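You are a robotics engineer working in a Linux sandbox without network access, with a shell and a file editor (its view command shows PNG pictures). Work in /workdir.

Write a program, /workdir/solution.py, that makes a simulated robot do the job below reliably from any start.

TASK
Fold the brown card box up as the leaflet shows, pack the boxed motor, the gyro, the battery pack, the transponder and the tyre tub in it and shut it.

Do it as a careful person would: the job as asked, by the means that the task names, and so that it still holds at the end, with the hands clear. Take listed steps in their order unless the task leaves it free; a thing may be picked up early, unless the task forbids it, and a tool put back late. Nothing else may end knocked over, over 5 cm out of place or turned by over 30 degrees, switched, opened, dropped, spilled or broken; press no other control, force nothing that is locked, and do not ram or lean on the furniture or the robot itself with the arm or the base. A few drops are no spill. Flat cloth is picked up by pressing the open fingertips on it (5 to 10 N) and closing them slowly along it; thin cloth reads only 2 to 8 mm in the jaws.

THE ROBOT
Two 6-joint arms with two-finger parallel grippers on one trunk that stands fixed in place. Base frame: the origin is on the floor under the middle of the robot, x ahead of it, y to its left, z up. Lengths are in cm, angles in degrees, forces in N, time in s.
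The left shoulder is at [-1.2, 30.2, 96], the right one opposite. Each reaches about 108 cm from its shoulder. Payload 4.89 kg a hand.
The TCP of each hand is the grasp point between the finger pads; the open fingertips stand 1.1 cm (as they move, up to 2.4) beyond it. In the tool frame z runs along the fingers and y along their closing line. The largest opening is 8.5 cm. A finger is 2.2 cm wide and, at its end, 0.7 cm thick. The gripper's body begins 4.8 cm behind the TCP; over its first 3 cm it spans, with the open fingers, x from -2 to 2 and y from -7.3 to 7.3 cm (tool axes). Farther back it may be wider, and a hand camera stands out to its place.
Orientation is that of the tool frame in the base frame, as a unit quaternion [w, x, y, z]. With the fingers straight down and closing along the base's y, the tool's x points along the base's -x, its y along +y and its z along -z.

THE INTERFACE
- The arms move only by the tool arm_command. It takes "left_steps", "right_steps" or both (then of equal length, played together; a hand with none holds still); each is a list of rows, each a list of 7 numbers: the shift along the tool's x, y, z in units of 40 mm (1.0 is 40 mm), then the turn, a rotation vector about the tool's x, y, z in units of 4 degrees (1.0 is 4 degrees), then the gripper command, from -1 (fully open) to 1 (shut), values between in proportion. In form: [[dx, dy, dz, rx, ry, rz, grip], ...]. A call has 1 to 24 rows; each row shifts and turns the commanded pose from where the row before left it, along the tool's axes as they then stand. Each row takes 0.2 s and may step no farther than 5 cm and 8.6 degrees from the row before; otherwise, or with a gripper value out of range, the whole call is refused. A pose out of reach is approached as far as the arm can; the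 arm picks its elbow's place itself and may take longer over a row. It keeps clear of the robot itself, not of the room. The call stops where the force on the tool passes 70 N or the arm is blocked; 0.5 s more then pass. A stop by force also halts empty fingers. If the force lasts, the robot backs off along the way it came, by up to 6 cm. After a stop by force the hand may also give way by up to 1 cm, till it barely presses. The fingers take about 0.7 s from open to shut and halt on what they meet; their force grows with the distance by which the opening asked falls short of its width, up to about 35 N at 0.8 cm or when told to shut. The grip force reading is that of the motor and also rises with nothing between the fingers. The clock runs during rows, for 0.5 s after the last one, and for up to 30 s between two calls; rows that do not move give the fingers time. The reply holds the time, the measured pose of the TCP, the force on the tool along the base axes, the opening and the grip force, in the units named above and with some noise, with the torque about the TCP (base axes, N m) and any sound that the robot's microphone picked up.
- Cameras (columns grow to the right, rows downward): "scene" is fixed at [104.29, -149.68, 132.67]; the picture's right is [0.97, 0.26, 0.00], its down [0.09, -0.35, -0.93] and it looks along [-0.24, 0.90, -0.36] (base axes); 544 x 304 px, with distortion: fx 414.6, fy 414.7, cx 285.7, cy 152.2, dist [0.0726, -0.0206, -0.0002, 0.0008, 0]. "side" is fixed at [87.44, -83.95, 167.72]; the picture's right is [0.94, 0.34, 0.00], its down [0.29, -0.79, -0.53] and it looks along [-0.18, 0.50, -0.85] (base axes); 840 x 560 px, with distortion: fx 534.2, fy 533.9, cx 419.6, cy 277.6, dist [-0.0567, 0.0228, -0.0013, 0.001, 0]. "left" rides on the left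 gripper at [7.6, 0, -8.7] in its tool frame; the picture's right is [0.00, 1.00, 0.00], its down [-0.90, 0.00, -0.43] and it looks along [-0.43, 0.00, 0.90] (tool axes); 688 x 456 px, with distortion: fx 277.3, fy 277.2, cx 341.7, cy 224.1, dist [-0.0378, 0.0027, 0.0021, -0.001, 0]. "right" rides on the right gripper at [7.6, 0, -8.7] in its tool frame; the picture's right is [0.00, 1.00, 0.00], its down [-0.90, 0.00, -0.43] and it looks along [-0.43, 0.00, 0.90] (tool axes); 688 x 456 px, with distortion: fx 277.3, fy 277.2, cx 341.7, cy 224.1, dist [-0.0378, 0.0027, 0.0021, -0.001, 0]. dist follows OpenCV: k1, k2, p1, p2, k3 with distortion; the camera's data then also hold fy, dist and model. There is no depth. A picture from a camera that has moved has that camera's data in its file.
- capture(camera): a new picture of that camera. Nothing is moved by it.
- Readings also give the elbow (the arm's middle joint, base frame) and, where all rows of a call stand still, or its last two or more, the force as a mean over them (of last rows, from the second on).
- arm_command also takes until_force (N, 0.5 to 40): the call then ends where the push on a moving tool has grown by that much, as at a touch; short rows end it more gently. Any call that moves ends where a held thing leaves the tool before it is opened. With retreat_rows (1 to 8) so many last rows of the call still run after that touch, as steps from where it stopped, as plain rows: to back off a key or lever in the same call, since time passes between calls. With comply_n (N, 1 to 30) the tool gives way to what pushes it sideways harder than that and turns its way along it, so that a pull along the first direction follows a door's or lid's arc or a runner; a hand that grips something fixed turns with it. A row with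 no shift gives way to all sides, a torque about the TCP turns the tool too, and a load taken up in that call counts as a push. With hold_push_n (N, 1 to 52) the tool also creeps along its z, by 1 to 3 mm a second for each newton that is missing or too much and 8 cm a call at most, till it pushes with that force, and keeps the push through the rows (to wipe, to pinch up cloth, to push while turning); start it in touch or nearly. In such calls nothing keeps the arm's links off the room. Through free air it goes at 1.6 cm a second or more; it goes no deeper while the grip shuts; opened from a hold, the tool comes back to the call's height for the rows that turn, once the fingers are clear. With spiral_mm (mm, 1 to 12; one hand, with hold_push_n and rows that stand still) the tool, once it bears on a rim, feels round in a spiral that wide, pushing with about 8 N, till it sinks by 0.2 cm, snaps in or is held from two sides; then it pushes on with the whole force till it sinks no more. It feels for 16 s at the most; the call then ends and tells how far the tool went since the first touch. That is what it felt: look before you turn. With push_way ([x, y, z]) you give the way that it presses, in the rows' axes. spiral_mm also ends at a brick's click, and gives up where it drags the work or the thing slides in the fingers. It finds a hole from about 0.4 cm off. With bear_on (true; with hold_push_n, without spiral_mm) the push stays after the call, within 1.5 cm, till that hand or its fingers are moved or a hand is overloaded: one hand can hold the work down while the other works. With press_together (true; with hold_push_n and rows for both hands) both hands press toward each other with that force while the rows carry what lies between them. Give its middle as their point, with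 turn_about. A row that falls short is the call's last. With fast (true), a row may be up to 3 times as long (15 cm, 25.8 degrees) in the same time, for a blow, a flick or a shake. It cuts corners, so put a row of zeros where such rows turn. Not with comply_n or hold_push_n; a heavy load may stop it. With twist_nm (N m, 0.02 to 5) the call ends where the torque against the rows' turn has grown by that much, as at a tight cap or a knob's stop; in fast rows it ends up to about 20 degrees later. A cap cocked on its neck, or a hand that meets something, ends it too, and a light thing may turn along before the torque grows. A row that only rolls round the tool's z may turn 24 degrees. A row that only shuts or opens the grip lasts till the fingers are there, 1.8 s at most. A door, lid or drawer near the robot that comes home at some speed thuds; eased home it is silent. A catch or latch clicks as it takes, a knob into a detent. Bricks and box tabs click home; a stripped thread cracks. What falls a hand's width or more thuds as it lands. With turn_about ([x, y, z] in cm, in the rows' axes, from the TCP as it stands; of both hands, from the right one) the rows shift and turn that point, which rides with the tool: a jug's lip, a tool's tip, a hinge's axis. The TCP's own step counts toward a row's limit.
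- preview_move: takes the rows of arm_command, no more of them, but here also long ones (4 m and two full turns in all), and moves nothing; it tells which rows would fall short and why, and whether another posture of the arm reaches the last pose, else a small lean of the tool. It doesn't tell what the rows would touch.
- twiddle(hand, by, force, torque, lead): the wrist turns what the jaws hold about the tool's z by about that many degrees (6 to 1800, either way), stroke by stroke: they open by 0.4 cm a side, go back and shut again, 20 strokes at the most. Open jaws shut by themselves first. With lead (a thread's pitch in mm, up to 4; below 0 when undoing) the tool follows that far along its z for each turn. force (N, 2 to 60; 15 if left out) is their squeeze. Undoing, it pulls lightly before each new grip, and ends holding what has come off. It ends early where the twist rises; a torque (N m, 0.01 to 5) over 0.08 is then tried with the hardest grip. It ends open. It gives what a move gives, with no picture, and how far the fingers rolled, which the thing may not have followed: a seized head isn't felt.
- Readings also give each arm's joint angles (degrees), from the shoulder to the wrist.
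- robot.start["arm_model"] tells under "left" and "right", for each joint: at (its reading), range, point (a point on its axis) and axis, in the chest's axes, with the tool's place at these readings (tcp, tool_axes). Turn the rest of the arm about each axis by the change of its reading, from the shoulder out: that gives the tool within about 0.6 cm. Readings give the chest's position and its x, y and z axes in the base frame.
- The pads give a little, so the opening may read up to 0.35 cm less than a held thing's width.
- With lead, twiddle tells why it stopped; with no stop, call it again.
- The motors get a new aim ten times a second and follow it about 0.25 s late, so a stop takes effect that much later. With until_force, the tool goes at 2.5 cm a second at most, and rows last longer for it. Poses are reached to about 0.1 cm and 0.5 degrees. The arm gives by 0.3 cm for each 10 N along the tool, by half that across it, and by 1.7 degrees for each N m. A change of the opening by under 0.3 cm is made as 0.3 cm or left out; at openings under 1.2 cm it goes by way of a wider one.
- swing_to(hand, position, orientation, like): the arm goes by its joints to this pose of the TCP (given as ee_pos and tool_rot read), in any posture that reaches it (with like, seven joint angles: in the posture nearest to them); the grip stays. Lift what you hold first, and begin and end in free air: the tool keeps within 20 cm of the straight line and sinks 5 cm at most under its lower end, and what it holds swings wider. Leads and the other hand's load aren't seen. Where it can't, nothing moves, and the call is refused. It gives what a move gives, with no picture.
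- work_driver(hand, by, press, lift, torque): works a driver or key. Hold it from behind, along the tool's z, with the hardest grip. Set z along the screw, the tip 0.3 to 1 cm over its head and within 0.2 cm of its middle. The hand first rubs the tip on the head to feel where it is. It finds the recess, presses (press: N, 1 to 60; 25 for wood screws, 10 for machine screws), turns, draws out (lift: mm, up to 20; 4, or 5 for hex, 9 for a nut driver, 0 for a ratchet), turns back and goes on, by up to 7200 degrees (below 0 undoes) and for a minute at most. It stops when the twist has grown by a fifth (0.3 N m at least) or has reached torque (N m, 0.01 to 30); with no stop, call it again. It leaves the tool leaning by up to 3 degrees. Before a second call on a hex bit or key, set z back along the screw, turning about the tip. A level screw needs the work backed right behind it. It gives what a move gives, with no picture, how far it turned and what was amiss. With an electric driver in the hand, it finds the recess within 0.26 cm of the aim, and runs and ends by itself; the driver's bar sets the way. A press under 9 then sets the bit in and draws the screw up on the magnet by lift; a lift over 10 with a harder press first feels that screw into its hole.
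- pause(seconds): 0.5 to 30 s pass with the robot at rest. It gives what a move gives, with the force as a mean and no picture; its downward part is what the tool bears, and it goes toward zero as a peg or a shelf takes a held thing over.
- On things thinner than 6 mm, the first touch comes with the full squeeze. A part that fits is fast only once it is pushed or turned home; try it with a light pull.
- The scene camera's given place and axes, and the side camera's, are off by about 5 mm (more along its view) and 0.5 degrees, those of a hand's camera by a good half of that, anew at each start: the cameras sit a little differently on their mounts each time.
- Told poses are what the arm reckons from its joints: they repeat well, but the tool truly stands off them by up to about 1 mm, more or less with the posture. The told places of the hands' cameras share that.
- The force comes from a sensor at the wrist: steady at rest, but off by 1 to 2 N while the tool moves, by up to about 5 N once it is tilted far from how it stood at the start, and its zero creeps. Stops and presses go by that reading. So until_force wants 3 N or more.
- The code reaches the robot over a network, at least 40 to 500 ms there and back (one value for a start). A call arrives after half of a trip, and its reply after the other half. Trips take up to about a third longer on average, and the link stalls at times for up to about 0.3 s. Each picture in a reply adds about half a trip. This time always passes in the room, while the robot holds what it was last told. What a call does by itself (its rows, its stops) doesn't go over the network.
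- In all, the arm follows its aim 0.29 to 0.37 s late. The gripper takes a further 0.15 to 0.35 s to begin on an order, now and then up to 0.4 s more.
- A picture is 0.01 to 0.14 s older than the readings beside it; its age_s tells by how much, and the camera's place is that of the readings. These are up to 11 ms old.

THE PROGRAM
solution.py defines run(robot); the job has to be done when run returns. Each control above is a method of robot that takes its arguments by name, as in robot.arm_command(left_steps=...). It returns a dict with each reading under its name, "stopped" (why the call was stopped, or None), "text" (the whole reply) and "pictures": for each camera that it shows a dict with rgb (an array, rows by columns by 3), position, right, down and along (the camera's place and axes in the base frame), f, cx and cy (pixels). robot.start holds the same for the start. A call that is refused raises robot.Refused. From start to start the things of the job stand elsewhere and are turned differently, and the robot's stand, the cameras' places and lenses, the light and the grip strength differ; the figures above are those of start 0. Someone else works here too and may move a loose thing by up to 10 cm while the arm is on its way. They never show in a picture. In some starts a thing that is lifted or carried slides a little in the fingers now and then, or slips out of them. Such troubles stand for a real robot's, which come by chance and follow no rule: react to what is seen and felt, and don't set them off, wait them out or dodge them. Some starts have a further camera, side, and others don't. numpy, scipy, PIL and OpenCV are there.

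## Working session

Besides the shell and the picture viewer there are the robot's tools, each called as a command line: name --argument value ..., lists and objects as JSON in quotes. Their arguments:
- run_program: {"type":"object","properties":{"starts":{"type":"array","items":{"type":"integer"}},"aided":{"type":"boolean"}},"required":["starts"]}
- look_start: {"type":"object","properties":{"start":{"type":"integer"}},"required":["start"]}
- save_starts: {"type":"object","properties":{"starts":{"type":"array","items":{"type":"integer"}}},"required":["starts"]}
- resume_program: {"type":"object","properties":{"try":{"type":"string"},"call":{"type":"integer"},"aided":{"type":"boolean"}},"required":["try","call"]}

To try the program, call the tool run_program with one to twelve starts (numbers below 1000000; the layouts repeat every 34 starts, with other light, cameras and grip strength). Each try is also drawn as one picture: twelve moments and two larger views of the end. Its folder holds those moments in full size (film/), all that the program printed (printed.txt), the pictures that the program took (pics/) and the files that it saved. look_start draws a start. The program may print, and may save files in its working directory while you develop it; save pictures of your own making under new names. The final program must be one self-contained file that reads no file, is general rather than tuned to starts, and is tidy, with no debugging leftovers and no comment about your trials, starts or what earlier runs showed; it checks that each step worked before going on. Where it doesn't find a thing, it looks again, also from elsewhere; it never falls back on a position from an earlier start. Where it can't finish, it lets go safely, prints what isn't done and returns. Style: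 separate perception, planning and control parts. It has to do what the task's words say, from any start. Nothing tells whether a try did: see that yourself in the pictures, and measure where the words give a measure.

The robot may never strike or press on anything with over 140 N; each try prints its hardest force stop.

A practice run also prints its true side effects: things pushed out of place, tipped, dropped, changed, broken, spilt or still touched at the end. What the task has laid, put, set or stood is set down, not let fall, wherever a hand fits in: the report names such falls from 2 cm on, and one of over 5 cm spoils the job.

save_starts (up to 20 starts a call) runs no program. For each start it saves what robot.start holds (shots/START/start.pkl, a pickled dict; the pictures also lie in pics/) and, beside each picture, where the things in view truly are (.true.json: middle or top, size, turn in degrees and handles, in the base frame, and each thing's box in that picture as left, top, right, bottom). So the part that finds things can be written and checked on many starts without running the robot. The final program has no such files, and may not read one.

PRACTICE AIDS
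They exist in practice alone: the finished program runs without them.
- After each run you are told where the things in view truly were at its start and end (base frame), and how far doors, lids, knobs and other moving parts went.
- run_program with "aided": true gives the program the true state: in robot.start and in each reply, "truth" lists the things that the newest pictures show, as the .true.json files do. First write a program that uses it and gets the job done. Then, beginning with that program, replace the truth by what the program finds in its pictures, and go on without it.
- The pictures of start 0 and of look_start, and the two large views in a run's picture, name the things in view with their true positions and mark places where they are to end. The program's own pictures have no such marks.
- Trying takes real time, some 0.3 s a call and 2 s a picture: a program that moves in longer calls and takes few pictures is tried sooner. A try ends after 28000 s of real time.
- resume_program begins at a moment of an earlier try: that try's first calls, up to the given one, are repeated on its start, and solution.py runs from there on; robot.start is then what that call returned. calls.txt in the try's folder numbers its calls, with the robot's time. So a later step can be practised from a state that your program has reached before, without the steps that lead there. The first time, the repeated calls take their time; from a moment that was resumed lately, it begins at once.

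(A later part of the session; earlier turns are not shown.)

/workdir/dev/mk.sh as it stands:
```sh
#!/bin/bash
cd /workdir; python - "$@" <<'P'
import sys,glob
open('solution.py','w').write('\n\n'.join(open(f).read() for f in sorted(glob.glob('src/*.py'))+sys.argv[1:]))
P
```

```bash
cd /workdir; cat tmp/all.txt | cut -c1-190
```

```text
0 tyrL0h5>7,5 Sr53,15,0 Sr51,14,1 r3 r4 r2 r4 r3 r4 r3 r4 r3 l3 l4 gyrR15h8@-1,3,1 batR15h8@4,3,1 traR0h8@4,-2,1 boxR30h8@-1,-2,-1 tyrR0h8@-6,0,1 l3 l3 OK | sim 992 calls 306 pics 67 cpu 35
1 traL0h5>13,19 Sr51,11,13 Sr49,9,11 r3 r4 r0 r4 r2 l3 r3 r3 r3 l4 l4 boxR15h8@4,3,-1 gyrR0h8@4,-2,-1 traR0h8@-1,3,1 batR44h5>69,13 batR0h8@-1,-2,-1 tyrR0h8@-6,0,-1 l3 l3 OK | sim 1017 calls
2 traL0h5>5,23 tyrL0h5>13,31 Sr47,15,4 Sr45,14,4 r3 r4 r0 r4 l3 l2 r3 r4 r3 l3 l4 boxR0h8@4,3,1 traR0h8@4,-2,1 batR30h8@-1,-2,-1 gyrR15h8@-1,3,1 tyrR0h8@-6,0,-0 l3 l3 OK | sim 1022 calls 320
3 tyrL0h5>7,13 Sr49,12,16 Sr47,11,15 r3 r4 r0 r4 r2 l3 r3 r3 r3 l3 l3 traL0h8@4,3,1 boxR0h8@4,-2,-1 batR44h8@-1,3,-1 gyrR44h5>67,17 gyrR0h8@-1,-2,-1 tyrR0h8@-6,0,2 l3 l3 OK | sim 1037 calls 
4 tyrR0h5>7,31 Sl42,14,22 Sr39,12,24 Sr38,12,24 r3 l4 r0 l0 r2 l2 l3 l4 r3 r4 r4 Sl38,12,24 Sl52,14,29 boxL15h8@4,3,-1 gyrL30h8@4,-2,1 traR15h8@-1,3,-1 tyrR44h8@-6,0,-0 [no hand can take the
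5 traL0h5>5,21 tyrL0h5>13,31 Sr47,14,8 Sr45,14,6 r3 r4 r0 r4 l3 l2 r3 r4 r3 l3 l4 batR15h8@-1,3,-1 boxR0h8@4,3,1 traR0h8@4,-2,-1 gyrR44h8@-1,-2,-1 tyrR0h8@-6,1,-0 l3 l3 OK | sim 1010 calls 3
6 tyrL0h5>5,5 Sr51,14,2 Sr50,14,2 r3 r4 r3 r4 r2 r4 r3 r4 r3 l3 l4 boxR15h8@4,3,-1 traR0h8@4,-2,-1 gyrR30h8@-1,-2,-1 Dbatr62>77,40 Dbatr38>77,36 Dbatr32>75,33 batR44h5>67,23 [the battery pac
7 tyrL0h5>9,27 Sr49,14,-4 Sr47,13,-4 r3 r4 r0 r4 l3 r4 r3 r4 l3 l3 l4 traL0h8@4,3,-1 gyrR0h8@4,-2,-1 batR44h5>65,25 batR0h8@-1,3,-1 boxR30h8@-1,-2,1 tyrR0h8@-6,0,0 l3 l3 OK | sim 1043 calls 
8 tyrL0h5>5,23 Sr47,14,2 Sr45,14,2 r3 r4 r0 r4 l3 l2 r3 r4 r3 l3 l4 boxR0h8@4,3,1 traR0h8@4,-2,1 batR30h8@-1,3,-1 gyrR15h8@-1,-2,1 tyrR0h8@-6,1,1 l3 l3 OK | sim 984 calls 310 pics 67 cpu 38
9 tyrL0h5>13,19 Sr51,11,14 Sr49,9,12 r3 r4 r0 r4 r2 l3 r3 r3 r3 l4 r3 gyrR0h8@4,3,1 boxR44h8@-1,3,1 batR30h8@4,-2,-1 traR0h8@-1,-2,-1 tyrR0h8@-6,0,-2 l3 l3 OK | sim 968 calls 302 pics 67 cpu
10 traL0h5>7,19 Sr51,15,4 Sr50,14,4 r3 r4 r3 r4 r2 r4 r3 r4 r3 l3 l4 boxR15h8@4,3,1 batR0h8@4,-2,1 gyrR30h8@-1,-2,-1 traR0h8@-1,3,-1 tyrR0h8@-6,0,1 l3 l3 OK | sim 972 calls 301 pics 67 cpu 3
11 tyrR0h5>7,31 Sl42,14,22 Sr39,12,24 Sr38,12,24 r3 l4 r0 l0 r2 l2 l3 l4 r3 r4 r4 Sl52,13,29 boxL30h8@4,3,-1 batL15h8@-1,3,-1 Dgyrl56>80,34 Dgyrl38>78,32 gyrL44h5>75,21 gyrL0h8@4,-2,-1 traL3
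12 tyrL0h5>5,5 Sr49,14,-4 Sr47,12,-3 r3 r4 r0 r4 l3 r4 r3 r4 r3 l3 l4 gyrR0h8@4,3,-1 traR0h8@4,-2,-1 batR30h8@-1,-2,-1 boxR15h5>65,19 boxR0h8@-1,3,1 tyrR0h8@-6,0,1 l3 l3 OK | sim 1054 calls 
13 traL0h5>9,27 Sr47,14,5 Sr45,14,4 r3 r4 r0 r4 l3 l2 r3 r4 r3 l3 l4 batR0h8@4,3,1 boxR15h8@4,-2,1 traL0h8@-1,3,-1 gyrR44h5>67,23 gyrR0h8@-1,-2,1 tyrR0h8@-6,0,1 l3 l3 OK | sim 1036 calls 324
14 traL0h5>5,5 tyrL0h5>7,23 Sr49,14,-2 Sr47,14,-0 r3 r3 r0 r4 l3 r4 r3 r4 r3 l3 l4 gyrR15h8@4,3,1 batR15h8@-1,3,-1 boxR0h8@4,-2,1 traR0h8@-1,-2,-1 tyrR0h8@-6,0,-2 l3 l3 OK | sim 1080 calls 3
15 tyrL0h5>15,25 Sr52,14,2 Sr51,13,2 r3 r4 r2 r4 r2 r4 r3 r4 r3 l3 l4 boxR0h8@4,3,1 batR15h8@4,-2,1 gyrR15h8@-1,3,-1 traR0h8@-1,-2,-1 tyrR0h8@-6,0,-2 l3 l3 OK | sim 1013 calls 310 pics 67 cp
16 traL0h5>7,5 tyrL0h5>17,31 Sr50,11,-9 Sr49,10,-9 r3 r4 r3 r4 l3 r4 r3 r4 l3 l3 l4 batR0h8@4,3,-1 gyrR30h8@4,-2,-1 boxR30h8@-1,-2,1 traL0h8@-1,3,-1 tyrR0h8@-6,0,1 l3 l3 OK | sim 1074 calls 
17 traL0h5>7,23 tyrL0h5>5,5 Sr49,13,-4 Sr47,12,-2 r3 r4 r0 r4 l3 r4 r3 r4 r3 l3 l4 gyrR0h8@4,3,1 batR15h8@4,-2,-1 traL0h8@-1,3,1 boxR15h8@-1,-2,-1 tyrR0h8@-6,0,0 l3 l3 OK | sim 1049 calls 32
18 traR0h5>19,39 Sr51,14,4 Sr50,14,2 r3 r4 r3 r4 r3 r4 r3 r4 r3 l3 l4 batR0h8@4,3,1 gyrR0h8@4,-2,1 boxR15h8@-1,3,1 traR0h8@-1,-2,-1 tyrR0h8@-6,0,-1 l3 l3 OK | sim 998 calls 309 pics 67 cpu 3
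19 traL0h5>13,27 tyrL0h5>7,5 Sr51,15,3 Sr50,14,1 r3 r4 r3 r4 r3 r4 r3 r4 r3 l3 l4 gyrR15h8@4,3,1 boxR15h8@4,-2,1 traR0h8@-1,3,1 batR0h8@-1,-2,1 tyrR0h8@-6,0,-1 l3 l3 OK | sim 1037 calls 318 
20 traL0h5>7,23 tyrL0h5>21,33 Sr36,11,-180 Sr32,10,-180 Sr30,9,-180 r3 r4 l0 l3 l2 r3 l3 l4 r4 r4 r4 traL0h8@4,3,-1 Dboxr56>80,38 boxR56h8>63,25 boxR0h8@4,-2,-1 gyrR30h8@-1,3,1 batR44h8@-1,-
21 traL0h5>9,27 Sr49,15,-2 Sr47,14,-1 r3 r4 r0 r4 l3 r4 r3 r4 l3 l3 l4 gyrR30h8@4,3,-1 traR0h8@4,-2,1 batR15h8@-1,3,1 boxR44h5>71,19 boxR0h8@-1,-2,-1 tyrR0h8@-6,0,-2 l3 l3 OK | sim 1077 call
22 traL0h5>7,23 Sr48,14,0 Sr46,14,0 r3 r3 r0 r4 l3 r4 r3 r4 r3 l3 l4 gyrR0h8@4,3,-1 batR15h8@4,-2,-1 traL0h8@-1,3,-1 boxR44h5>67,23 boxR0h8@-1,-2,-1 tyrR0h13@-6,0,-1 l3 l3 OK | sim 1071 call
23 tyrL0h5>17,27 Sr52,14,10 Sr50,14,10 r3 r4 r3 r4 r2 l0 r3 r3 r3 l3 l4 gyrR0h8@4,3,-1 boxR0h8@4,-2,-1 batR30h8@-1,3,1 traR0h8@-1,-2,-1 tyrR0h8@-6,0,-0 l3 l3 OK | sim 968 calls 298 pics 67 c
24 Sr47,15,5 Sr45,14,4 r3 r4 r0 r4 l3 l2 r3 r4 r3 l3 l4 batR0h8@4,3,1 traR0h8@4,-2,-1 boxR44h8>61,25 boxR0h8@-1,3,-1 gyrR30h5>67,21 gyrR0h8@-1,-2,1 tyrR0h8@-6,1,-1 l3 l3 OK | sim 1027 calls 
25 traL0h5>17,31 Sr33,9,-178 Sr31,8,-178 l3 l4 l0 l3 r4 r3 l3 l4 r4 r4 r4 traL0h8@4,3,1 gyrR15h8@4,-2,1 batR15h8@-1,3,1 boxR15h8@-1,-2,1 tyrL0h8@-6,0,-0 r3 r3 OK | sim 971 calls 307 pics 67 
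26 Sl54,15,9 Sl54,14,9 l4 Sl53,9,9 Sl52,8,9 l4 l4 l0 r2 l2 l3 tyrR0h5>9,19 Sl46,12,26 Sl45,13,28 l4 r3 r4 r4 Sl42,15,33 traR30h8@4,3,-1 boxL30h8@-1,3,1 gyrL44h5>61,21 gyrL0h8@4,-2,-1 Dbatl62
27 tyrL0h5>13,33 Sr47,14,2 Sr45,14,2 r3 r4 r0 r4 l3 l2 r3 r4 r3 l3 l4 gyrR0h8@4,3,-1 traR0h8@4,-2,1 boxR30h8@-1,-2,1 batR30h8@-1,3,1 tyrR0h8@-6,0,2 l3 l3 OK | sim 999 calls 313 pics 67 cpu 3
28 traR0h5>9,29 tyrR0h5>7,21 Sl43,15,14 Sl39,14,23 Sr38,14,25 r3 l4 r0 [the hands have no room to turn the right front ear in.] tyrR0h5>19,27 Sr38,9,12 Sl38,8,10 l3 r2 l3 l3 l4 r3 Sl42,14,20
29 traR0h5>19,37 tyrL0h5>7,25 Sr47,14,3 Sr45,14,3 r3 r4 r0 r4 l3 l2 r3 r4 r3 l3 l4 traR0h8@4,3,-1 boxR15h8@4,-2,1 gyrR15h8@-1,3,-1 batR56h13>63,25 batR0h8@-1,-2,1 tyrR0h8@-6,0,-2 l3 l3 OK | 
30 traL0h5>5,5 tyrL0h5>13,25 Sr52,14,2 Sr51,14,4 r3 r4 r3 r4 r3 r4 r3 r4 r3 l3 l4 batR15h8@4,3,1 boxR0h8@4,-2,-1 gyrR44h8@-1,-2,1 traR0h8@-1,3,-1 tyrR0h8@-6,0,-1 l3 l3 OK | sim 1005 calls 31
31 Sr51,15,-1 Sr50,14,1 r3 r4 r2 r4 r3 r4 r3 r4 r3 l3 l4 boxR0h8@4,3,-1 traR0h13@4,-2,-1 gyrR56h5>69,23 gyrR0h8@-1,3,-1 batR15h5>73,15 batR0h8@-1,-2,-1 tyrR0h8@-6,0,-1 l3 l3 OK | sim 1019 ca
32 tyrR0h5>19,39 Sr53,14,-0 Sr51,14,2 r3 r4 r2 r4 r3 r4 r3 r4 r3 l3 l4 boxR0h8@4,3,1 gyrR15h8@-1,3,-1 traR0h8@4,-2,-1 batR44h5>73,21 batR0h8@-1,-2,1 tyrR0h8@-6,0,-2 l3 l3 OK | sim 1059 calls
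33 tyrL0h5>9,25 Sr47,14,8 Sr45,14,6 r3 r4 r0 r4 l3 l2 r3 r4 r3 l3 l4 traR0h8@4,3,-1 boxR0h8@4,-2,-1 gyrR30h8@-1,-2,-1 batR44h8@-1,3,-1 tyrR0h8@-6,0,-0 l3 l3 OK | sim 973 calls 306 pics 67 cp

real	16m18.578s
user	25m34.691s
sys	0m43.012s
```

```bash
cd /workdir; cat tmp/f0.txt tmp/f1.txt | sort -n | grep -E "^(4|6|11|20|26|28) " | sed 's/Mishap: //g' | cut -c1-700
```

```text
4 cal4 tyrR0h5>7,31 Sl42,14,22 Sr39,12,24 Sr38,12,24 cal4 r3 l4 r0 l0 r2 l2 l3 l4 r3 r4 r4 Sl38,12,24 Sl52,14,29 boxL15h8@4,3,-1 gyrL30h8@4,-2,1 traR15h8@-1,3,-1 tyrR44h8@-6,0,-0 [no hand can take the battery pack.] [Stopped: no success in 8 tries. Not done: pack the battery pack; raise the lid; shut the b] | sim 1210 calls 403 pics 93 cpu 126
6 cal4 tyrL0h5>5,5 Sr51,14,2 Sr50,14,2 cal4 r3 r4 r3 r4 r2 r4 r3 r4 r3 l3 l4 boxR15h8@4,3,-1 traR0h8@4,-2,-1 gyrR30h8@-1,-2,-1 Dbatr62>77,40 Dbatr38>77,36 Dbatr32>75,33 batR44h5>67,23 [the battery pack does not lie as it seemed to.] batR30h8@-1,3,1 tyrR0h8@-6,0,2 l3 l3 OK | sim 1062 calls 338 pics 77 cpu 51
11 cal4 tyrR0h5>7,31 Sl42,14,22 Sr39,12,24 Sr38,12,24 cal4 r3 l4 r0 l0 r2 l2 l3 l4 r3 r4 r4 Sl52,13,29 boxL30h8@4,3,-1 batL15h8@-1,3,-1 Dgyrl56>80,34 Dgyrl38>78,32 gyrL44h5>75,21 gyrL0h8@4,-2,-1 traL30h8@-1,-2,-1 tyrR0h5>27,21 tyrL0h8@-6,0,0 r3 r3 OK | sim 1139 calls 368 pics 79 cpu 56
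20 cal4 traL0h5>7,23 tyrL0h5>21,33 Sr36,11,-180 Sr32,10,-180 Sr30,9,-180 cal4 r3 r4 l0 l3 l2 r3 l3 l4 r4 r4 r4 traL0h8@4,3,-1 Dboxr56>80,38 boxR56h8>63,25 boxR0h8@4,-2,-1 gyrR30h8@-1,3,1 batR44h8@-1,-2,1 tyrL0h8@-6,0,-0 r3 r3 OK | sim 1089 calls 346 pics 75 cpu 42
26 cal4 Sl54,15,9 Sl54,14,9 cal4 l4 Sl53,9,9 Sl52,8,9 l4 l4 l0 r2 l2 l3 tyrR0h5>9,19 Sl46,12,26 Sl45,13,28 l4 r3 r4 r4 Sl42,15,33 traR30h8@4,3,-1 boxL30h8@-1,3,1 gyrL44h5>61,21 gyrL0h8@4,-2,-1 Dbatl62>79,39 Dbatl56>78,36 batL44h5>59,21 batL0h8@-1,-2,-1 tyrR30h8@-6,0,-1 r3 r3 OK | sim 1194 calls 387 pics 85 cpu 120
28 cal4 traR0h5>9,29 tyrR0h5>7,21 Sl43,15,14 Sl39,14,23 Sr38,14,25 cal4 r3 l4 r0 [the hands have no room to turn the right front ear in.] tyrR0h5>19,27 Sr38,9,12 Sl38,8,10 l3 r2 l3 l3 l4 r3 Sl42,14,20 r4 r4 Sl42,14,20 traR0h8@4,3,-1 batL30h8@4,-2,-1 boxL30h8@-1,-2,1 tyrR0h8@-6,1,-0 [no hand can take the gyro.] [Stopped: no success in 8 tries. Not done: pack the gyro; raise the lid; shut the box.] | sim 1355 calls 453 pics 105 cpu 199
```

```bash
cd /workdir; grep -H "plan_sweeping\|draw_near" runs/096_*/log.txt | cut -c1-170; dev/mk.sh dev/w.py
```

```text
runs/096_start400/log.txt:[425 1112s] draw_near ======== gyro (75.8,37.7,18)
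runs/096_start400/log.txt:[445 1168s] draw_near -> True (73.8,33.9,32) gyro err [-0.38  0.47] 2 cpu9
runs/096_start400/log.txt:[480 1259s] draw_near ======== battery pack (78.7,42.7,-43)
runs/096_start400/log.txt:[492 1288s] draw_near -> True (75.9,39.1,-45) battery pack err [-0.26  0.3 ] -1 cpu4
runs/096_start400/log.txt:[492 1288s] draw_near ======== battery pack (75.9,39.1,-45)
runs/096_start400/log.txt:[504 1310s] draw_near -> True (76.2,34.1,-43) battery pack err [-0.2   0.31] -3 cpu3
runs/096_start402/log.txt:[427 1220s] plan_sweeping -> ('left', np.float64(3.5300796618551784)) cpu2
runs/096_start434/log.txt:[466 1227s] draw_near ======== battery pack (78.9,42.5,137)
runs/096_start434/log.txt:[480 1264s] draw_near -> True (80.3,37.7,139) battery pack err [-0.23  0.07] 1 cpu4
runs/096_start570/log.txt:[448 1309s] draw_near ======== battery pack (78.7,43.3,-48)
runs/096_start570/log.txt:[461 1345s] draw_near -> True (75.5,39.5,-40) battery pack err [ 0.33 -0.16] -2 cpu4
runs/096_start570/log.txt:[461 1345s] draw_near ======== battery pack (75.5,39.5,-40)
runs/096_start570/log.txt:[473 1376s] draw_near -> True (74.6,34.6,-44) battery pack err [ 0.15 -0.06] 3 cpu3
runs/096_start570/log.txt:[473 1376s] draw_near ======== battery pack (74.6,34.6,-44)
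runs/096_start570/log.txt:[486 1410s] draw_near -> True (70.3,32.1,-41) battery pack err [ 0.29 -0.09] -2 cpu3
runs/096_start60/log.txt:[431 1168s] draw_near ======== battery pack (78.6,42.3,-35)
runs/096_start60/log.txt:[447 1210s] draw_near -> True (79.3,37.5,-41) battery pack err [-0.15  0.51] 0 cpu8
runs/096_start62/log.txt:[373 984s] plan_sweeping -> ('left', np.float64(3.717451203516263)) cpu2
```

run_program --starts '[436,419,504,428,412,446,468,519]' --aided true

```text
start 436: the program ran to its end; ended at 1633 s after 565 calls; force stops 1, the hardest at 70 N; side effects: none; picture: runs/097_start436/film.png
truly, at the start (base frame, cm): brown card box middle [76.0, 32.9, 74.1], turned 85.0 degrees; boxed motor middle [104.8, 23.6, 75.2], turned 146.0 degrees; brown card box inside top [75.8, 32.9, 74.3], turned 85.0 degrees; gyro middle [107.4, 55.1, 75.0], turned -15.0 degrees; battery pack middle [102.9, 31.3, 75.2], turned 45.0 degrees; transponder middle [45.1, 21.5, 75.0], turned 47.0 degrees; tyre tub middle [39.0, 39.7, 75.1], turned 80.0 degrees; brown card box lid flap middle [47.7, 35.2, 74.1], turned to 0.0 degrees (shut 90.0, open 0.0); brown card box right lid wing middle [57.2, 45.6, 74.1], turned to 0.0 degrees (shut 90.0, open 0.0); brown card box lid middle [56.6, 34.5, 74.1], turned to 0.0 degrees (shut 90.0, open 0.0); card box leaflet middle [70.0, 57.0, 88.5], turned 0.0 degrees; brown card box right back ear middle [67.1, 45.9, 74.1], turned to 0.0 degrees (shut 90.0, open 0.0); brown card box back wall middle [66.1, 33.7, 74.1], turned to -0.0 degrees (shut 90.0, open 0.0); brown card box left lid wing middle [55.5, 23.4, 74.1], turned to 0.0 degrees (shut 90.0, open 0.0); brown card box left back ear middle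 [65.1, 21.5, 74.1], turned to 0.0 degrees (shut 90.0, open 0.0); brown card box right side middle [77.0, 45.1, 74.1], turned to 0.0 degrees (shut 90.0, open 0.0)
truly, at the end (base frame, cm): brown card box middle [59.3, 30.1, 74.1], turned 114.0 degrees; boxed motor middle [56.6, 27.4, 75.5], turned 24.0 degrees; brown card box inside top [59.1, 30.1, 74.3], turned 114.0 degrees; gyro middle [60.1, 35.1, 75.3], turned 24.0 degrees; battery pack middle [62.0, 30.2, 75.5], turned 24.0 degrees; transponder middle [54.5, 32.5, 75.3], turned 25.0 degrees; tyre tub middle [61.4, 24.5, 75.4], turned 95.0 degrees; brown card box lid middle [58.7, 29.9, 79.0], turned to 94.6 degrees (shut 90.0, open 0.0); brown card box wall top middle [65.8, 33.0, 79.3], turned to 89.0 degrees (shut 90.0, open 0.0); brown card box right lid wing middle [55.2, 38.2, 77.0], turned to 95.4 degrees (shut 90.0, open 0.0); brown card box right side middle [55.3, 39.0, 76.7], turned to 89.6 degrees (shut 90.0, open 0.0); brown card box right back ear middle [50.0, 33.5, 76.7], turned to 89.5 degrees (shut 90.0, open 0.0); brown card box right front ear middle [63.0, 39.2, 76.7], turned to 89.6 degrees (shut 90.0, open 0.0); brown card box inner wall middle [65.5, 32.9, 76.8], turned to 91.0 degrees (shut 90.0, open 0.0); brown card box back wall middle [52.4, 27.1, 76.7], turned to 87.8 degrees (shut 90.0, open 0.0); brown card box lid flap middle [65.0, 32.7, 76.6], turned to 84.3 degrees (shut 90.0, open 0.0)
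truly, parts that move: brown card box lid flap turns from 90 (shut) to 0 (open) degrees: 0 at the start, 0 to 95.5 on the way, 84.3 at the end; brown card box right lid wing turns from 90 (shut) to 0 (open) degrees: 0 at the start, 0 to 166.3 on the way, 95.4 at the end; brown card box lid turns from 90 (shut) to 0 (open) degrees: 0 at the start, -0.6 to 94.6 on the way, 94.6 at the end; brown card box right back ear turns from 90 (shut) to 0 (open) degrees: 0 at the start, -43.4 to 163.8 on the way, 89.5 at the end; brown card box back wall turns from 90 (shut) to 0 (open) degrees: -0 at the start, -0.2 to 90.6 on the way, 87.8 at the end; brown card box left lid wing turns from 90 (shut) to 0 (open) degrees: 0 at the start, 0 to 167.2 on the way, 95.9 at the end; brown card box left back ear turns from 90 (shut) to 0 (open) degrees: 0 at the start, -38.3 to 165.2 on the way, 89.5 at the end; brown card box right side turns from 90 (shut) to 0 (open) degrees: 0 at the start, 0 to 148.2 on the way, 89.6 at the end
[565] The box is folded, packed and shut.

start 419: the program ran to its end; ended at 1558 s after 501 calls; force stops 0; side effects: none; picture: runs/097_start419/film.png
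truly, at the start (base frame, cm): brown card box middle [72.3, 32.9, 74.1], turned 104.0 degrees; boxed motor middle [102.1, 21.6, 75.2], turned 38.0 degrees; brown card box inside top [72.1, 32.9, 74.3], turned 104.0 degrees; gyro middle [102.4, 51.8, 75.0], turned 118.0 degrees; battery pack middle [100.2, 41.8, 75.2], turned -46.0 degrees; transponder middle [34.1, 40.0, 75.0], turned -54.0 degrees; tyre tub middle [34.9, 23.9, 75.1], turned 136.0 degrees; card box leaflet middle [70.0, 57.1, 88.5], turned 0.0 degrees; brown card box right back ear middle [59.7, 42.4, 74.1], turned to 0.0 degrees (shut 90.0, open 0.0); brown card box right lid wing middle [50.5, 39.0, 74.1], turned to 0.0 degrees (shut 90.0, open 0.0); brown card box right side middle [69.4, 44.8, 74.1], turned to 0.0 degrees (shut 90.0, open 0.0); brown card box left lid wing middle [55.8, 17.4, 74.1], turned to 0.0 degrees (shut 90.0, open 0.0); brown card box left back ear middle [65.6, 18.7, 74.1], turned to 0.0 degrees (shut 90.0, open 0.0); brown card box back wall middle [62.6, 30.5, 74.1], turned to -0.0 degrees (shut 90.0, open 0.0); brown card box lid middle [53.5, 28.3, 74.1], turned to 0.0 degrees (shut 90.0, open 0.0); brown card box lid flap middle [44.7, 26.1, 74.1], turned to 0.0 degrees (shut 90.0, open 0.0)
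truly, at the end (base frame, cm): brown card box middle [59.5, 29.2, 74.1], turned 119.0 degrees; boxed motor middle [59.9, 34.3, 75.5], turned 29.0 degrees; brown card box inside top [59.4, 29.1, 74.3], turned 119.0 degrees; gyro middle [61.9, 29.1, 75.3], turned -152.0 degrees; battery pack middle [57.0, 26.9, 75.5], turned 33.0 degrees; transponder middle [54.7, 31.3, 75.3], turned 29.0 degrees; tyre tub middle [61.5, 23.5, 75.4], turned 122.0 degrees; brown card box lid middle [58.9, 28.9, 79.0], turned to 94.2 degrees (shut 90.0, open 0.0); brown card box wall top middle [65.8, 32.6, 79.2], turned to 94.8 degrees (shut 90.0, open 0.0); brown card box right lid wing middle [54.8, 36.9, 77.1], turned to 95.8 degrees (shut 90.0, open 0.0); brown card box right side middle [54.9, 37.7, 76.7], turned to 89.8 degrees (shut 90.0, open 0.0); brown card box right back ear middle [50.1, 31.8, 76.7], turned to 89.5 degrees (shut 90.0, open 0.0); brown card box right front ear middle [62.5, 38.5, 76.7], turned to 89.6 degrees (shut 90.0, open 0.0); brown card box lid flap middle [65.1, 32.2, 76.7], turned to 85.1 degrees (shut 90.0, open 0.0); brown card box inner wall middle [65.5, 32.4, 76.7], turned to 84.7 degrees (shut 90.0, open 0.0); brown card box back wall middle [52.9, 25.6, 76.7], turned to 87.7 degrees (shut 90.0, open 0.0)
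truly, parts that move: brown card box right back ear turns from 90 (shut) to 0 (open) degrees: 0 at the start, -40.2 to 162.2 on the way, 89.5 at the end; brown card box right lid wing turns from 90 (shut) to 0 (open) degrees: 0 at the start, 0 to 166.4 on the way, 95.8 at the end; brown card box right side turns from 90 (shut) to 0 (open) degrees: 0 at the start, 0 to 147.2 on the way, 89.8 at the end; brown card box left lid wing turns from 90 (shut) to 0 (open) degrees: 0 at the start, -0.2 to 166.6 on the way, 95.9 at the end; brown card box left back ear turns from 90 (shut) to 0 (open) degrees: 0 at the start, -40.1 to 166.5 on the way, 89.5 at the end; brown card box back wall turns from 90 (shut) to 0 (open) degrees: -0 at the start, -0.6 to 90.6 on the way, 87.7 at the end; brown card box lid turns from 90 (shut) to 0 (open) degrees: 0 at the start, -0.7 to 94.2 on the way, 94.2 at the end; brown card box lid flap turns from 90 (shut) to 0 (open) degrees: 0 at the start, 0 to 94.7 on the way, 85.1 at the end
[501] The box is folded, packed and shut.

start 504: the program ran to its end; ended at 486 s after 186 calls; force stops 0; side effects: none; picture: runs/097_start504/film.png
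truly, at the start (base frame, cm): brown card box middle [76.0, 32.9, 74.1], turned 85.0 degrees; boxed motor middle [104.8, 23.6, 75.2], turned 146.0 degrees; brown card box inside top [75.8, 32.9, 74.3], turned 85.0 degrees; gyro middle [107.4, 55.2, 75.0], turned -15.0 degrees; battery pack middle [102.9, 31.3, 75.2], turned 45.0 degrees; transponder middle [45.1, 21.5, 75.0], turned 47.0 degrees; tyre tub middle [39.0, 39.7, 75.1], turned 80.0 degrees; card box leaflet middle [70.0, 57.1, 88.5], turned 0.0 degrees; brown card box right lid wing middle [57.2, 45.6, 74.1], turned to 0.0 degrees (shut 90.0, open 0.0); brown card box lid flap middle [47.7, 35.2, 74.1], turned to 0.0 degrees (shut 90.0, open 0.0); brown card box lid middle [56.6, 34.5, 74.1], turned to 0.0 degrees (shut 90.0, open 0.0); brown card box right back ear middle [67.1, 45.9, 74.1], turned to 0.0 degrees (shut 90.0, open 0.0); brown card box left back ear middle [65.1, 21.5, 74.1], turned to 0.0 degrees (shut 90.0, open 0.0); brown card box left lid wing middle [55.4, 23.4, 74.1], turned to 0.0 degrees (shut 90.0, open 0.0); brown card box back wall middle [66.1, 33.7, 74.1], turned to -0.0 degrees (shut 90.0, open 0.0); brown card box left side middle [75.0, 20.7, 74.1], turned to 0.0 degrees (shut 90.0, open 0.0)
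truly, at the end (base frame, cm): brown card box middle [58.0, 29.4, 74.1], turned 115.0 degrees; boxed motor middle [104.8, 23.6, 75.2], turned 146.0 degrees; brown card box inside top [57.9, 29.3, 74.3], turned 115.0 degrees; gyro middle [107.4, 55.2, 75.0], turned -15.0 degrees; battery pack middle [102.9, 31.3, 75.2], turned 45.0 degrees; transponder middle [27.1, 43.8, 75.0], turned 47.0 degrees; tyre tub middle [91.4, 36.4, 75.1], turned 35.0 degrees
truly, parts that move: brown card box right lid wing turns from 90 (shut) to 0 (open) degrees: 0 at the start, 0 to 0.1 on the way, 0.1 at the end; brown card box lid flap turns from 90 (shut) to 0 (open) degrees: 0 at the start, 0 to 0 on the way, 0 at the end; brown card box lid turns from 90 (shut) to 0 (open) degrees: 0 at the start, -0.1 to 0 on the way, -0.1 at the end; brown card box right back ear turns from 90 (shut) to 0 (open) degrees: 0 at the start, 0 to 0.4 on the way, 0.4 at the end; brown card box left back ear turns from 90 (shut) to 0 (open) degrees: 0 at the start, -39 to 0.3 on the way, -25.9 at the end; brown card box left lid wing turns from 90 (shut) to 0 (open) degrees: 0 at the start, 0 to 0.1 on the way, 0.1 at the end; brown card box back wall turns from 90 (shut) to 0 (open) degrees: -0 at the start, -0 to 0.2 on the way, 0.1 at the end; brown card box left side turns from 90 (shut) to 0 (open) degrees: 0 at the start, 0 to 147.1 on the way, 83 at the end
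[137] Mishap: the right arm has no free way.
[144] Mishap: the right arm has no free way.
[151] Mishap: the right arm has no free way.
[158] Mishap: the right arm has no free way.
[165] Mishap: the right arm has no free way.
[172] Mishap: the right arm has no free way.
[179] Mishap: the right arm has no free way.
[186] Mishap: the right arm has no free way.
[186] Stopped: no success in 8 tries. Not done: fold the right side up; turn the left front ear in; turn the right front ear in; turn the left back ear in; turn the right back ear in; crease the top of the front wall; roll the front wall over the ears; fold the left wing up; fold the right wing up; fold the flap up; pack the boxed motor; pack the gyro; pack the battery pack; pack the transponder; pack the tyre tub; raise the lid; shut the box.

start 428: the program ran to its end; ended at 1445 s after 532 calls; force stops 0; side effects: none; picture: runs/097_start428/film.png
truly, at the start (base frame, cm): brown card box middle [74.8, -27.6, 74.1], turned -135.0 degrees; boxed motor middle [111.5, -31.9, 75.2], turned 161.0 degrees; brown card box inside top [74.9, -27.7, 74.3], turned -135.0 degrees; gyro middle [103.0, -57.4, 75.0], turned -35.0 degrees; battery pack middle [111.4, -44.3, 75.2], turned 177.0 degrees; transponder middle [44.2, -3.4, 75.0], turned 112.0 degrees; tyre tub middle [55.9, -12.4, 75.1], turned -160.0 degrees; brown card box left front ear middle [76.2, -11.9, 74.1], turned to -0.0 degrees (shut 90.0, open 0.0); brown card box inner wall middle [63.6, -16.6, 74.1], turned to -0.0 degrees (shut 90.0, open 0.0); card box leaflet middle [89.7, -11.2, 88.5], turned -40.0 degrees; brown card box wall top middle [65.6, -18.6, 74.1], turned to -0.0 degrees (shut 90.0, open 0.0); brown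 card box right side middle [66.2, -36.3, 74.1], turned to 0.0 degrees (shut 90.0, open 0.0); brown card box right front ear middle [59.1, -29.3, 74.1], turned to -0.0 degrees (shut 90.0, open 0.0); brown card box front wall middle [67.7, -20.6, 74.1], turned to -0.0 degrees (shut 90.0, open 0.0); brown card box right back ear middle [73.3, -43.2, 74.1], turned to 0.0 degrees (shut 90.0, open 0.0); brown card box left side middle [83.4, -18.9, 74.1], turned to 0.0 degrees (shut 90.0, open 0.0)
truly, at the end (base frame, cm): brown card box middle [55.2, -19.0, 74.1], turned -134.0 degrees; boxed motor middle [50.5, -20.5, 75.5], turned 137.0 degrees; brown card box inside top [55.3, -19.1, 74.3], turned -134.0 degrees; gyro middle [58.5, -20.5, 75.3], turned -43.0 degrees; battery pack middle [54.3, -16.5, 75.5], turned -44.0 degrees; transponder middle [54.9, -24.5, 75.3], turned 137.0 degrees; tyre tub middle [59.6, -15.1, 75.4], turned -172.0 degrees; brown card box lid middle [55.7, -19.4, 79.0], turned to 94.3 degrees (shut 90.0, open 0.0); brown card box wall top middle [50.1, -14.1, 79.3], turned to 88.1 degrees (shut 90.0, open 0.0); brown card box left lid wing middle [61.8, -12.7, 77.1], turned to 95.4 degrees (shut 90.0, open 0.0); brown card box left side middle [61.9, -12.0, 76.7], turned to 89.7 degrees (shut 90.0, open 0.0); brown card box left front ear middle [54.7, -9.2, 76.7], turned to 89.6 degrees (shut 90.0, open 0.0); brown card box lid flap middle [50.6, -14.6, 76.7], turned to 84.3 degrees (shut 90.0, open 0.0); brown card box inner wall middle [50.3, -14.3, 76.8], turned to 92.2 degrees (shut 90.0, open 0.0); brown card box front wall middle [49.8, -13.8, 76.7], turned to 89.5 degrees (shut 90.0, open 0.0); brown card box left back ear middle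 [65.1, -18.9, 76.7], turned to 89.5 degrees (shut 90.0, open 0.0)
truly, parts that move: brown card box left front ear turns from 90 (shut) to 0 (open) degrees: -0 at the start, -48.3 to 164.3 on the way, 89.6 at the end; brown card box inner wall turns from 90 (shut) to 0 (open) degrees: -0 at the start, -0 to 108.7 on the way, 92.2 at the end; brown card box wall top turns from 90 (shut) to 0 (open) degrees: -0 at the start, -0 to 144.9 on the way, 88.1 at the end; brown card box right side turns from 90 (shut) to 0 (open) degrees: 0 at the start, 0 to 148.6 on the way, 90.1 at the end; brown card box right front ear turns from 90 (shut) to 0 (open) degrees: -0 at the start, -44.7 to 165.6 on the way, 89.6 at the end; brown card box front wall turns from 90 (shut) to 0 (open) degrees: -0 at the start, -0.2 to 90.5 on the way, 89.5 at the end; brown card box right back ear turns from 90 (shut) to 0 (open) degrees: 0 at the start, -44.7 to 164.1 on the way, 89.5 at the end; brown card box left side turns from 90 (shut) to 0 (open) degrees: 0 at the start, 0 to 150 on the way, 89.7 at the end
[433] Mishap: the gyro does not lie as it seemed to.
[532] The box is folded, packed and shut.

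start 412: the program ran to its end; ended at 1688 s after 631 calls; force stops 0; side effects: none; picture: runs/097_start412/film.png
truly, at the start (base frame, cm): brown card box middle [75.1, 33.1, 74.1], turned 99.0 degrees; boxed motor middle [94.5, 22.4, 75.2], turned 107.0 degrees; brown card box inside top [74.9, 33.1, 74.3], turned 99.0 degrees; gyro middle [104.6, 30.8, 75.0], turned -155.0 degrees; battery pack middle [108.6, 56.4, 75.2], turned -29.0 degrees; transponder middle [36.6, 42.4, 75.0], turned 0.0 degrees; tyre tub middle [35.2, 32.6, 75.1], turned -156.0 degrees; brown card box left back ear middle [67.1, 19.6, 74.1], turned to 0.0 degrees (shut 90.0, open 0.0); brown card box right lid wing middle [53.9, 41.2, 74.1], turned to 0.0 degrees (shut 90.0, open 0.0); brown card box left lid wing middle [57.2, 19.2, 74.1], turned to 0.0 degrees (shut 90.0, open 0.0); card box leaflet middle [70.0, 57.0, 88.5], turned 0.0 degrees; brown card box left side middle [76.9, 21.1, 74.1], turned to 0.0 degrees (shut 90.0, open 0.0); brown card box lid flap middle [47.0, 28.9, 74.1], turned to 0.0 degrees (shut 90.0, open 0.0); brown card box right back ear middle [63.5, 43.7, 74.1], turned to 0.0 degrees (shut 90.0, open 0.0); brown card box lid middle [55.9, 30.3, 74.1], turned to 0.0 degrees (shut 90.0, open 0.0); brown card box left front ear middle [86.8, 22.5, 74.1], turned to -0.0 degrees (shut 90.0, open 0.0)
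truly, at the end (base frame, cm): brown card box middle [72.0, 28.5, 74.1], turned 117.0 degrees; boxed motor middle [74.6, 28.4, 75.5], turned -152.0 degrees; brown card box inside top [71.9, 28.4, 74.3], turned 117.0 degrees; gyro middle [72.5, 33.4, 75.3], turned -152.0 degrees; battery pack middle [66.8, 30.3, 75.5], turned -152.0 degrees; transponder middle [69.1, 25.5, 75.3], turned 27.0 degrees; tyre tub middle [74.2, 23.0, 75.4], turned -166.0 degrees; brown card box lid middle [71.4, 28.2, 79.0], turned to 94.0 degrees (shut 90.0, open 0.0); brown card box wall top middle [78.3, 31.8, 79.3], turned to 89.4 degrees (shut 90.0, open 0.0); brown card box right lid wing middle [67.5, 36.3, 77.1], turned to 95.8 degrees (shut 90.0, open 0.0); brown card box right side middle [67.6, 37.1, 76.7], turned to 90.2 degrees (shut 90.0, open 0.0); brown card box right back ear middle [62.6, 31.3, 76.7], turned to 89.5 degrees (shut 90.0, open 0.0); brown card box right front ear middle [75.2, 37.8, 76.7], turned to 89.6 degrees (shut 90.0, open 0.0); brown card box lid flap middle [77.6, 31.4, 76.7], turned to 84.9 degrees (shut 90.0, open 0.0); brown card box inner wall middle [78.0, 31.6, 76.7], turned to 90.4 degrees (shut 90.0, open 0.0); brown card box back wall middle [65.4, 25.1, 76.7], turned to 87.7 degrees (shut 90.0, open 0.0)
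truly, parts that move: brown card box left back ear turns from 90 (shut) to 0 (open) degrees: 0 at the start, -35.9 to 165.6 on the way, 89.5 at the end; brown card box right lid wing turns from 90 (shut) to 0 (open) degrees: 0 at the start, 0 to 167.1 on the way, 95.8 at the end; brown card box left lid wing turns from 90 (shut) to 0 (open) degrees: 0 at the start, -0.7 to 167.9 on the way, 95.9 at the end; brown card box left side turns from 90 (shut) to 0 (open) degrees: 0 at the start, -0.1 to 146.4 on the way, 90.1 at the end; brown card box lid flap turns from 90 (shut) to 0 (open) degrees: 0 at the start, -0.1 to 93.9 on the way, 84.9 at the end; brown card box right back ear turns from 90 (shut) to 0 (open) degrees: 0 at the start, -38.7 to 166.5 on the way, 89.5 at the end; brown card box lid turns from 90 (shut) to 0 (open) degrees: 0 at the start, -0.5 to 94 on the way, 94 at the end; brown card box left front ear turns from 90 (shut) to 0 (open) degrees: -0 at the start, -36 to 166.8 on the way, 89.6 at the end
[631] The box is folded, packed and shut.

start 446: the program ran to its end; ended at 1704 s after 636 calls; force stops 0; side effects: none; picture: runs/097_start446/film.png
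truly, at the start (base frame, cm): brown card box middle [75.1, 33.1, 74.1], turned 99.0 degrees; boxed motor middle [94.5, 22.4, 75.2], turned 107.0 degrees; brown card box inside top [74.9, 33.1, 74.3], turned 99.0 degrees; gyro middle [104.6, 30.8, 75.0], turned -155.0 degrees; battery pack middle [108.6, 56.4, 75.2], turned -29.0 degrees; transponder middle [36.6, 42.4, 75.0], turned 0.0 degrees; tyre tub middle [35.2, 32.6, 75.1], turned -156.0 degrees; brown card box right lid wing middle [53.9, 41.2, 74.1], turned to 0.0 degrees (shut 90.0, open 0.0); card box leaflet middle [70.0, 57.0, 88.5], turned 0.0 degrees; brown card box lid flap middle [47.0, 28.9, 74.1], turned to 0.0 degrees (shut 90.0, open 0.0); brown card box right back ear middle [63.5, 43.7, 74.1], turned to 0.0 degrees (shut 90.0, open 0.0); brown card box left lid wing middle [57.2, 19.2, 74.1], turned to 0.0 degrees (shut 90.0, open 0.0); brown card box lid middle [55.9, 30.3, 74.1], turned to 0.0 degrees (shut 90.0, open 0.0); brown card box left back ear middle [67.1, 19.6, 74.1], turned to 0.0 degrees (shut 90.0, open 0.0); brown card box back wall middle [65.2, 31.7, 74.1], turned to -0.0 degrees (shut 90.0, open 0.0); brown card box right side middle [73.3, 45.2, 74.1], turned to 0.0 degrees (shut 90.0, open 0.0)
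truly, at the end (base frame, cm): brown card box middle [68.5, 30.3, 74.1], turned 119.0 degrees; boxed motor middle [64.1, 32.3, 75.5], turned 29.0 degrees; brown card box inside top [68.4, 30.3, 74.3], turned 119.0 degrees; gyro middle [71.6, 30.5, 75.3], turned -151.0 degrees; battery pack middle [66.9, 28.0, 75.5], turned -150.0 degrees; transponder middle [69.0, 35.2, 75.3], turned 29.0 degrees; tyre tub middle [71.2, 24.9, 75.4], turned -159.0 degrees; brown card box left lid wing middle [72.6, 22.3, 77.0], turned to 96.0 degrees (shut 90.0, open 0.0); brown card box left side middle [73.3, 21.9, 76.7], turned to 89.6 degrees (shut 90.0, open 0.0); brown card box left back ear middle [65.7, 20.9, 76.7], turned to 90.1 degrees (shut 90.0, open 0.0); brown card box left front ear middle [78.0, 27.9, 76.7], turned to 89.6 degrees (shut 90.0, open 0.0); brown card box lid middle [68.0, 30.0, 79.0], turned to 94.1 degrees (shut 90.0, open 0.0); brown card box wall top middle [74.7, 33.8, 79.3], turned to 89.2 degrees (shut 90.0, open 0.0); brown card box right lid wing middle [63.7, 38.0, 77.0], turned to 95.3 degrees (shut 90.0, open 0.0); brown card box back wall middle [62.0, 26.7, 76.7], turned to 88.1 degrees (shut 90.0, open 0.0); brown card box right side middle [63.8, 38.8, 76.7], turned to 89.6 degrees (shut 90.0, open 0.0)
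truly, parts that move: brown card box right lid wing turns from 90 (shut) to 0 (open) degrees: 0 at the start, 0 to 164.9 on the way, 95.3 at the end; brown card box lid flap turns from 90 (shut) to 0 (open) degrees: 0 at the start, -0.1 to 109.7 on the way, 85.4 at the end; brown card box right back ear turns from 90 (shut) to 0 (open) degrees: 0 at the start, -33.7 to 165.1 on the way, 90.1 at the end; brown card box left lid wing turns from 90 (shut) to 0 (open) degrees: 0 at the start, -0.4 to 167.7 on the way, 96 at the end; brown card box lid turns from 90 (shut) to 0 (open) degrees: 0 at the start, -0.5 to 94.1 on the way, 94.1 at the end; brown card box left back ear turns from 90 (shut) to 0 (open) degrees: 0 at the start, -30.4 to 166.2 on the way, 90.1 at the end; brown card box back wall turns from 90 (shut) to 0 (open) degrees: -0 at the start, -0.5 to 90.6 on the way, 88.1 at the end; brown card box right side turns from 90 (shut) to 0 (open) degrees: 0 at the start, 0 to 146.3 on the way, 89.6 at the end
[415] Mishap: the card has not stayed as it should on trying to fold the flap up.
[636] The box is folded, packed and shut.

start 468: the program ran to its end; ended at 1427 s after 525 calls; force stops 0; side effects: none; picture: runs/097_start468/film.png
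truly, at the start (base frame, cm): brown card box middle [73.4, 38.1, 74.1], turned 99.0 degrees; boxed motor middle [103.8, 25.7, 75.2], turned -127.0 degrees; brown card box inside top [73.2, 38.1, 74.3], turned 99.0 degrees; gyro middle [101.4, 54.7, 75.0], turned 35.0 degrees; battery pack middle [98.6, 62.8, 75.2], turned -40.0 degrees; transponder middle [32.6, 55.5, 75.0], turned 93.0 degrees; tyre tub middle [35.3, 36.9, 75.1], turned 73.0 degrees; brown card box right lid wing middle [52.1, 45.9, 74.1], turned to 0.0 degrees (shut 90.0, open 0.0); card box leaflet middle [70.0, 62.0, 88.5], turned 0.0 degrees; brown card box right back ear middle [61.7, 48.6, 74.1], turned to 0.0 degrees (shut 90.0, open 0.0); brown card box lid middle [54.2, 35.0, 74.1], turned to 0.0 degrees (shut 90.0, open 0.0); brown card box lid flap middle [45.4, 33.5, 74.1], turned to 0.0 degrees (shut 90.0, open 0.0); brown card box back wall middle [63.6, 36.5, 74.1], turned to -0.0 degrees (shut 90.0, open 0.0); brown card box right side middle [71.5, 50.2, 74.1], turned to 0.0 degrees (shut 90.0, open 0.0); brown card box left lid wing middle [55.7, 24.0, 74.1], turned to 0.0 degrees (shut 90.0, open 0.0); brown card box left back ear middle [65.6, 24.5, 74.1], turned to 0.0 degrees (shut 90.0, open 0.0)
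truly, at the end (base frame, cm): brown card box middle [62.5, 34.2, 74.1], turned 117.0 degrees; boxed motor middle [60.3, 31.9, 75.5], turned -153.0 degrees; brown card box inside top [62.4, 34.1, 74.3], turned 117.0 degrees; gyro middle [58.0, 36.6, 75.3], turned 27.0 degrees; battery pack middle [65.6, 34.3, 75.5], turned 27.0 degrees; transponder middle [62.9, 39.2, 75.3], turned 26.0 degrees; tyre tub middle [65.0, 29.1, 75.4], turned 63.0 degrees; brown card box lid middle [61.9, 33.9, 78.9], turned to 94.8 degrees (shut 90.0, open 0.0); brown card box wall top middle [68.9, 37.4, 79.3], turned to 89.6 degrees (shut 90.0, open 0.0); brown card box right lid wing middle [58.0, 42.0, 77.0], turned to 95.3 degrees (shut 90.0, open 0.0); brown card box right side middle [58.2, 42.8, 76.7], turned to 89.9 degrees (shut 90.0, open 0.0); brown card box right back ear middle [53.1, 37.1, 76.7], turned to 89.5 degrees (shut 90.0, open 0.0); brown card box right front ear middle [65.8, 43.4, 76.7], turned to 89.6 degrees (shut 90.0, open 0.0); brown card box inner wall middle [68.6, 37.2, 76.7], turned to 90.5 degrees (shut 90.0, open 0.0); brown card box lid flap middle [68.2, 37.0, 76.5], turned to 83.8 degrees (shut 90.0, open 0.0); brown card box front wall middle [69.2, 37.5, 76.7], turned to 89.5 degrees (shut 90.0, open 0.0)
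truly, parts that move: brown card box right lid wing turns from 90 (shut) to 0 (open) degrees: 0 at the start, 0 to 166.1 on the way, 95.3 at the end; brown card box right back ear turns from 90 (shut) to 0 (open) degrees: 0 at the start, -46.3 to 164.4 on the way, 89.5 at the end; brown card box lid turns from 90 (shut) to 0 (open) degrees: 0 at the start, -0.6 to 94.8 on the way, 94.8 at the end; brown card box lid flap turns from 90 (shut) to 0 (open) degrees: 0 at the start, 0 to 94.2 on the way, 83.8 at the end; brown card box back wall turns from 90 (shut) to 0 (open) degrees: -0 at the start, -0.7 to 90.6 on the way, 87.7 at the end; brown card box right side turns from 90 (shut) to 0 (open) degrees: 0 at the start, 0 to 149.2 on the way, 89.9 at the end; brown card box left lid wing turns from 90 (shut) to 0 (open) degrees: 0 at the start, 0 to 166 on the way, 95.5 at the end; brown card box left back ear turns from 90 (shut) to 0 (open) degrees: 0 at the start, -34.4 to 165.1 on the way, 89.5 at the end
[525] The box is folded, packed and shut.

start 519: the program ran to its end; ended at 1282 s after 480 calls; force stops 0; side effects: none; picture: runs/097_start519/film.png
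truly, at the start (base frame, cm): brown card box middle [83.7, -26.2, 74.1], turned 67.0 degrees; boxed motor middle [108.4, -35.5, 75.2], turned -119.0 degrees; brown card box inside top [83.6, -26.1, 74.3], turned 67.0 degrees; gyro middle [94.6, -49.9, 75.0], turned 67.0 degrees; battery pack middle [104.5, -54.2, 75.2], turned -4.0 degrees; transponder middle [58.6, 18.9, 75.0], turned -116.0 degrees; tyre tub middle [55.8, -3.3, 75.1], turned -120.0 degrees; brown card box left lid wing middle [61.2, -28.6, 74.1], turned to 0.0 degrees (shut 90.0, open 0.0); brown card box left back ear middle [69.8, -33.5, 74.1], turned to 0.0 degrees (shut 90.0, open 0.0); brown card box right lid wing middle [70.0, -8.2, 74.1], turned to 0.0 degrees (shut 90.0, open 0.0); brown card box left side middle [78.9, -37.4, 74.1], turned to 0.0 degrees (shut 90.0, open 0.0); brown card box lid middle [65.9, -18.5, 74.1], turned to -0.0 degrees (shut 90.0, open 0.0); brown card box lid flap middle [57.6, -15.0, 74.1], turned to 0.0 degrees (shut 90.0, open 0.0); brown card box back wall middle [74.6, -22.3, 74.1], turned to -0.0 degrees (shut 90.0, open 0.0); brown card box right back ear middle [79.4, -11.1, 74.1], turned to 0.0 degrees (shut 90.0, open 0.0); brown card box left front ear middle [88.1, -41.4, 74.1], turned to -0.0 degrees (shut 90.0, open 0.0)
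truly, at the end (base frame, cm): brown card box middle [73.1, -24.0, 74.1], turned 56.0 degrees; boxed motor middle [69.2, -22.9, 75.5], turned 146.0 degrees; brown card box inside top [72.9, -23.9, 74.3], turned 56.0 degrees; gyro middle [72.3, -18.5, 75.3], turned 146.0 degrees; battery pack middle [77.0, -21.7, 75.5], turned -34.0 degrees; transponder middle [73.8, -26.1, 75.3], turned -35.0 degrees; tyre tub middle [68.9, -28.4, 75.4], turned -111.0 degrees; brown card box lid middle [72.5, -23.6, 79.1], turned to 93.8 degrees (shut 90.0, open 0.0); brown card box wall top middle [78.9, -28.0, 79.3], turned to 87.6 degrees (shut 90.0, open 0.0); brown card box left lid wing middle [67.6, -31.2, 77.1], turned to 95.1 degrees (shut 90.0, open 0.0); brown card box left side middle [67.6, -32.0, 76.7], turned to 89.9 degrees (shut 90.0, open 0.0); brown card box left front ear middle [75.2, -33.6, 76.7], turned to 89.6 degrees (shut 90.0, open 0.0); brown card box left back ear middle [63.4, -25.7, 76.7], turned to 89.5 degrees (shut 90.0, open 0.0); brown card box lid flap middle [78.3, -27.6, 76.8], turned to 85.3 degrees (shut 90.0, open 0.0); brown card box inner wall middle [78.6, -27.8, 76.8], turned to 92.2 degrees (shut 90.0, open 0.0); brown card box front wall middle [79.2, -28.2, 76.7], turned to 89.5 degrees (shut 90.0, open 0.0)
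truly, parts that move: brown card box left lid wing turns from 90 (shut) to 0 (open) degrees: 0 at the start, -0.5 to 165.2 on the way, 95.1 at the end; brown card box left back ear turns from 90 (shut) to 0 (open) degrees: 0 at the start, -40.2 to 164.2 on the way, 89.5 at the end; brown card box right lid wing turns from 90 (shut) to 0 (open) degrees: 0 at the start, 0 to 167.2 on the way, 95.6 at the end; brown card box left side turns from 90 (shut) to 0 (open) degrees: 0 at the start, 0 to 147.4 on the way, 89.9 at the end; brown card box lid turns from 90 (shut) to 0 (open) degrees: -0 at the start, -0.6 to 93.8 on the way, 93.8 at the end; brown card box lid flap turns from 90 (shut) to 0 (open) degrees: 0 at the start, 0 to 95 on the way, 85.3 at the end; brown card box back wall turns from 90 (shut) to 0 (open) degrees: -0 at the start, -0.2 to 90.6 on the way, 87.6 at the end; brown card box right back ear turns from 90 (shut) to 0 (open) degrees: 0 at the start, -31.4 to 163 on the way, 89.5 at the end
[360] Mishap: the fingers did not close on the gyro.
[480] The box is folded, packed and shut.
```

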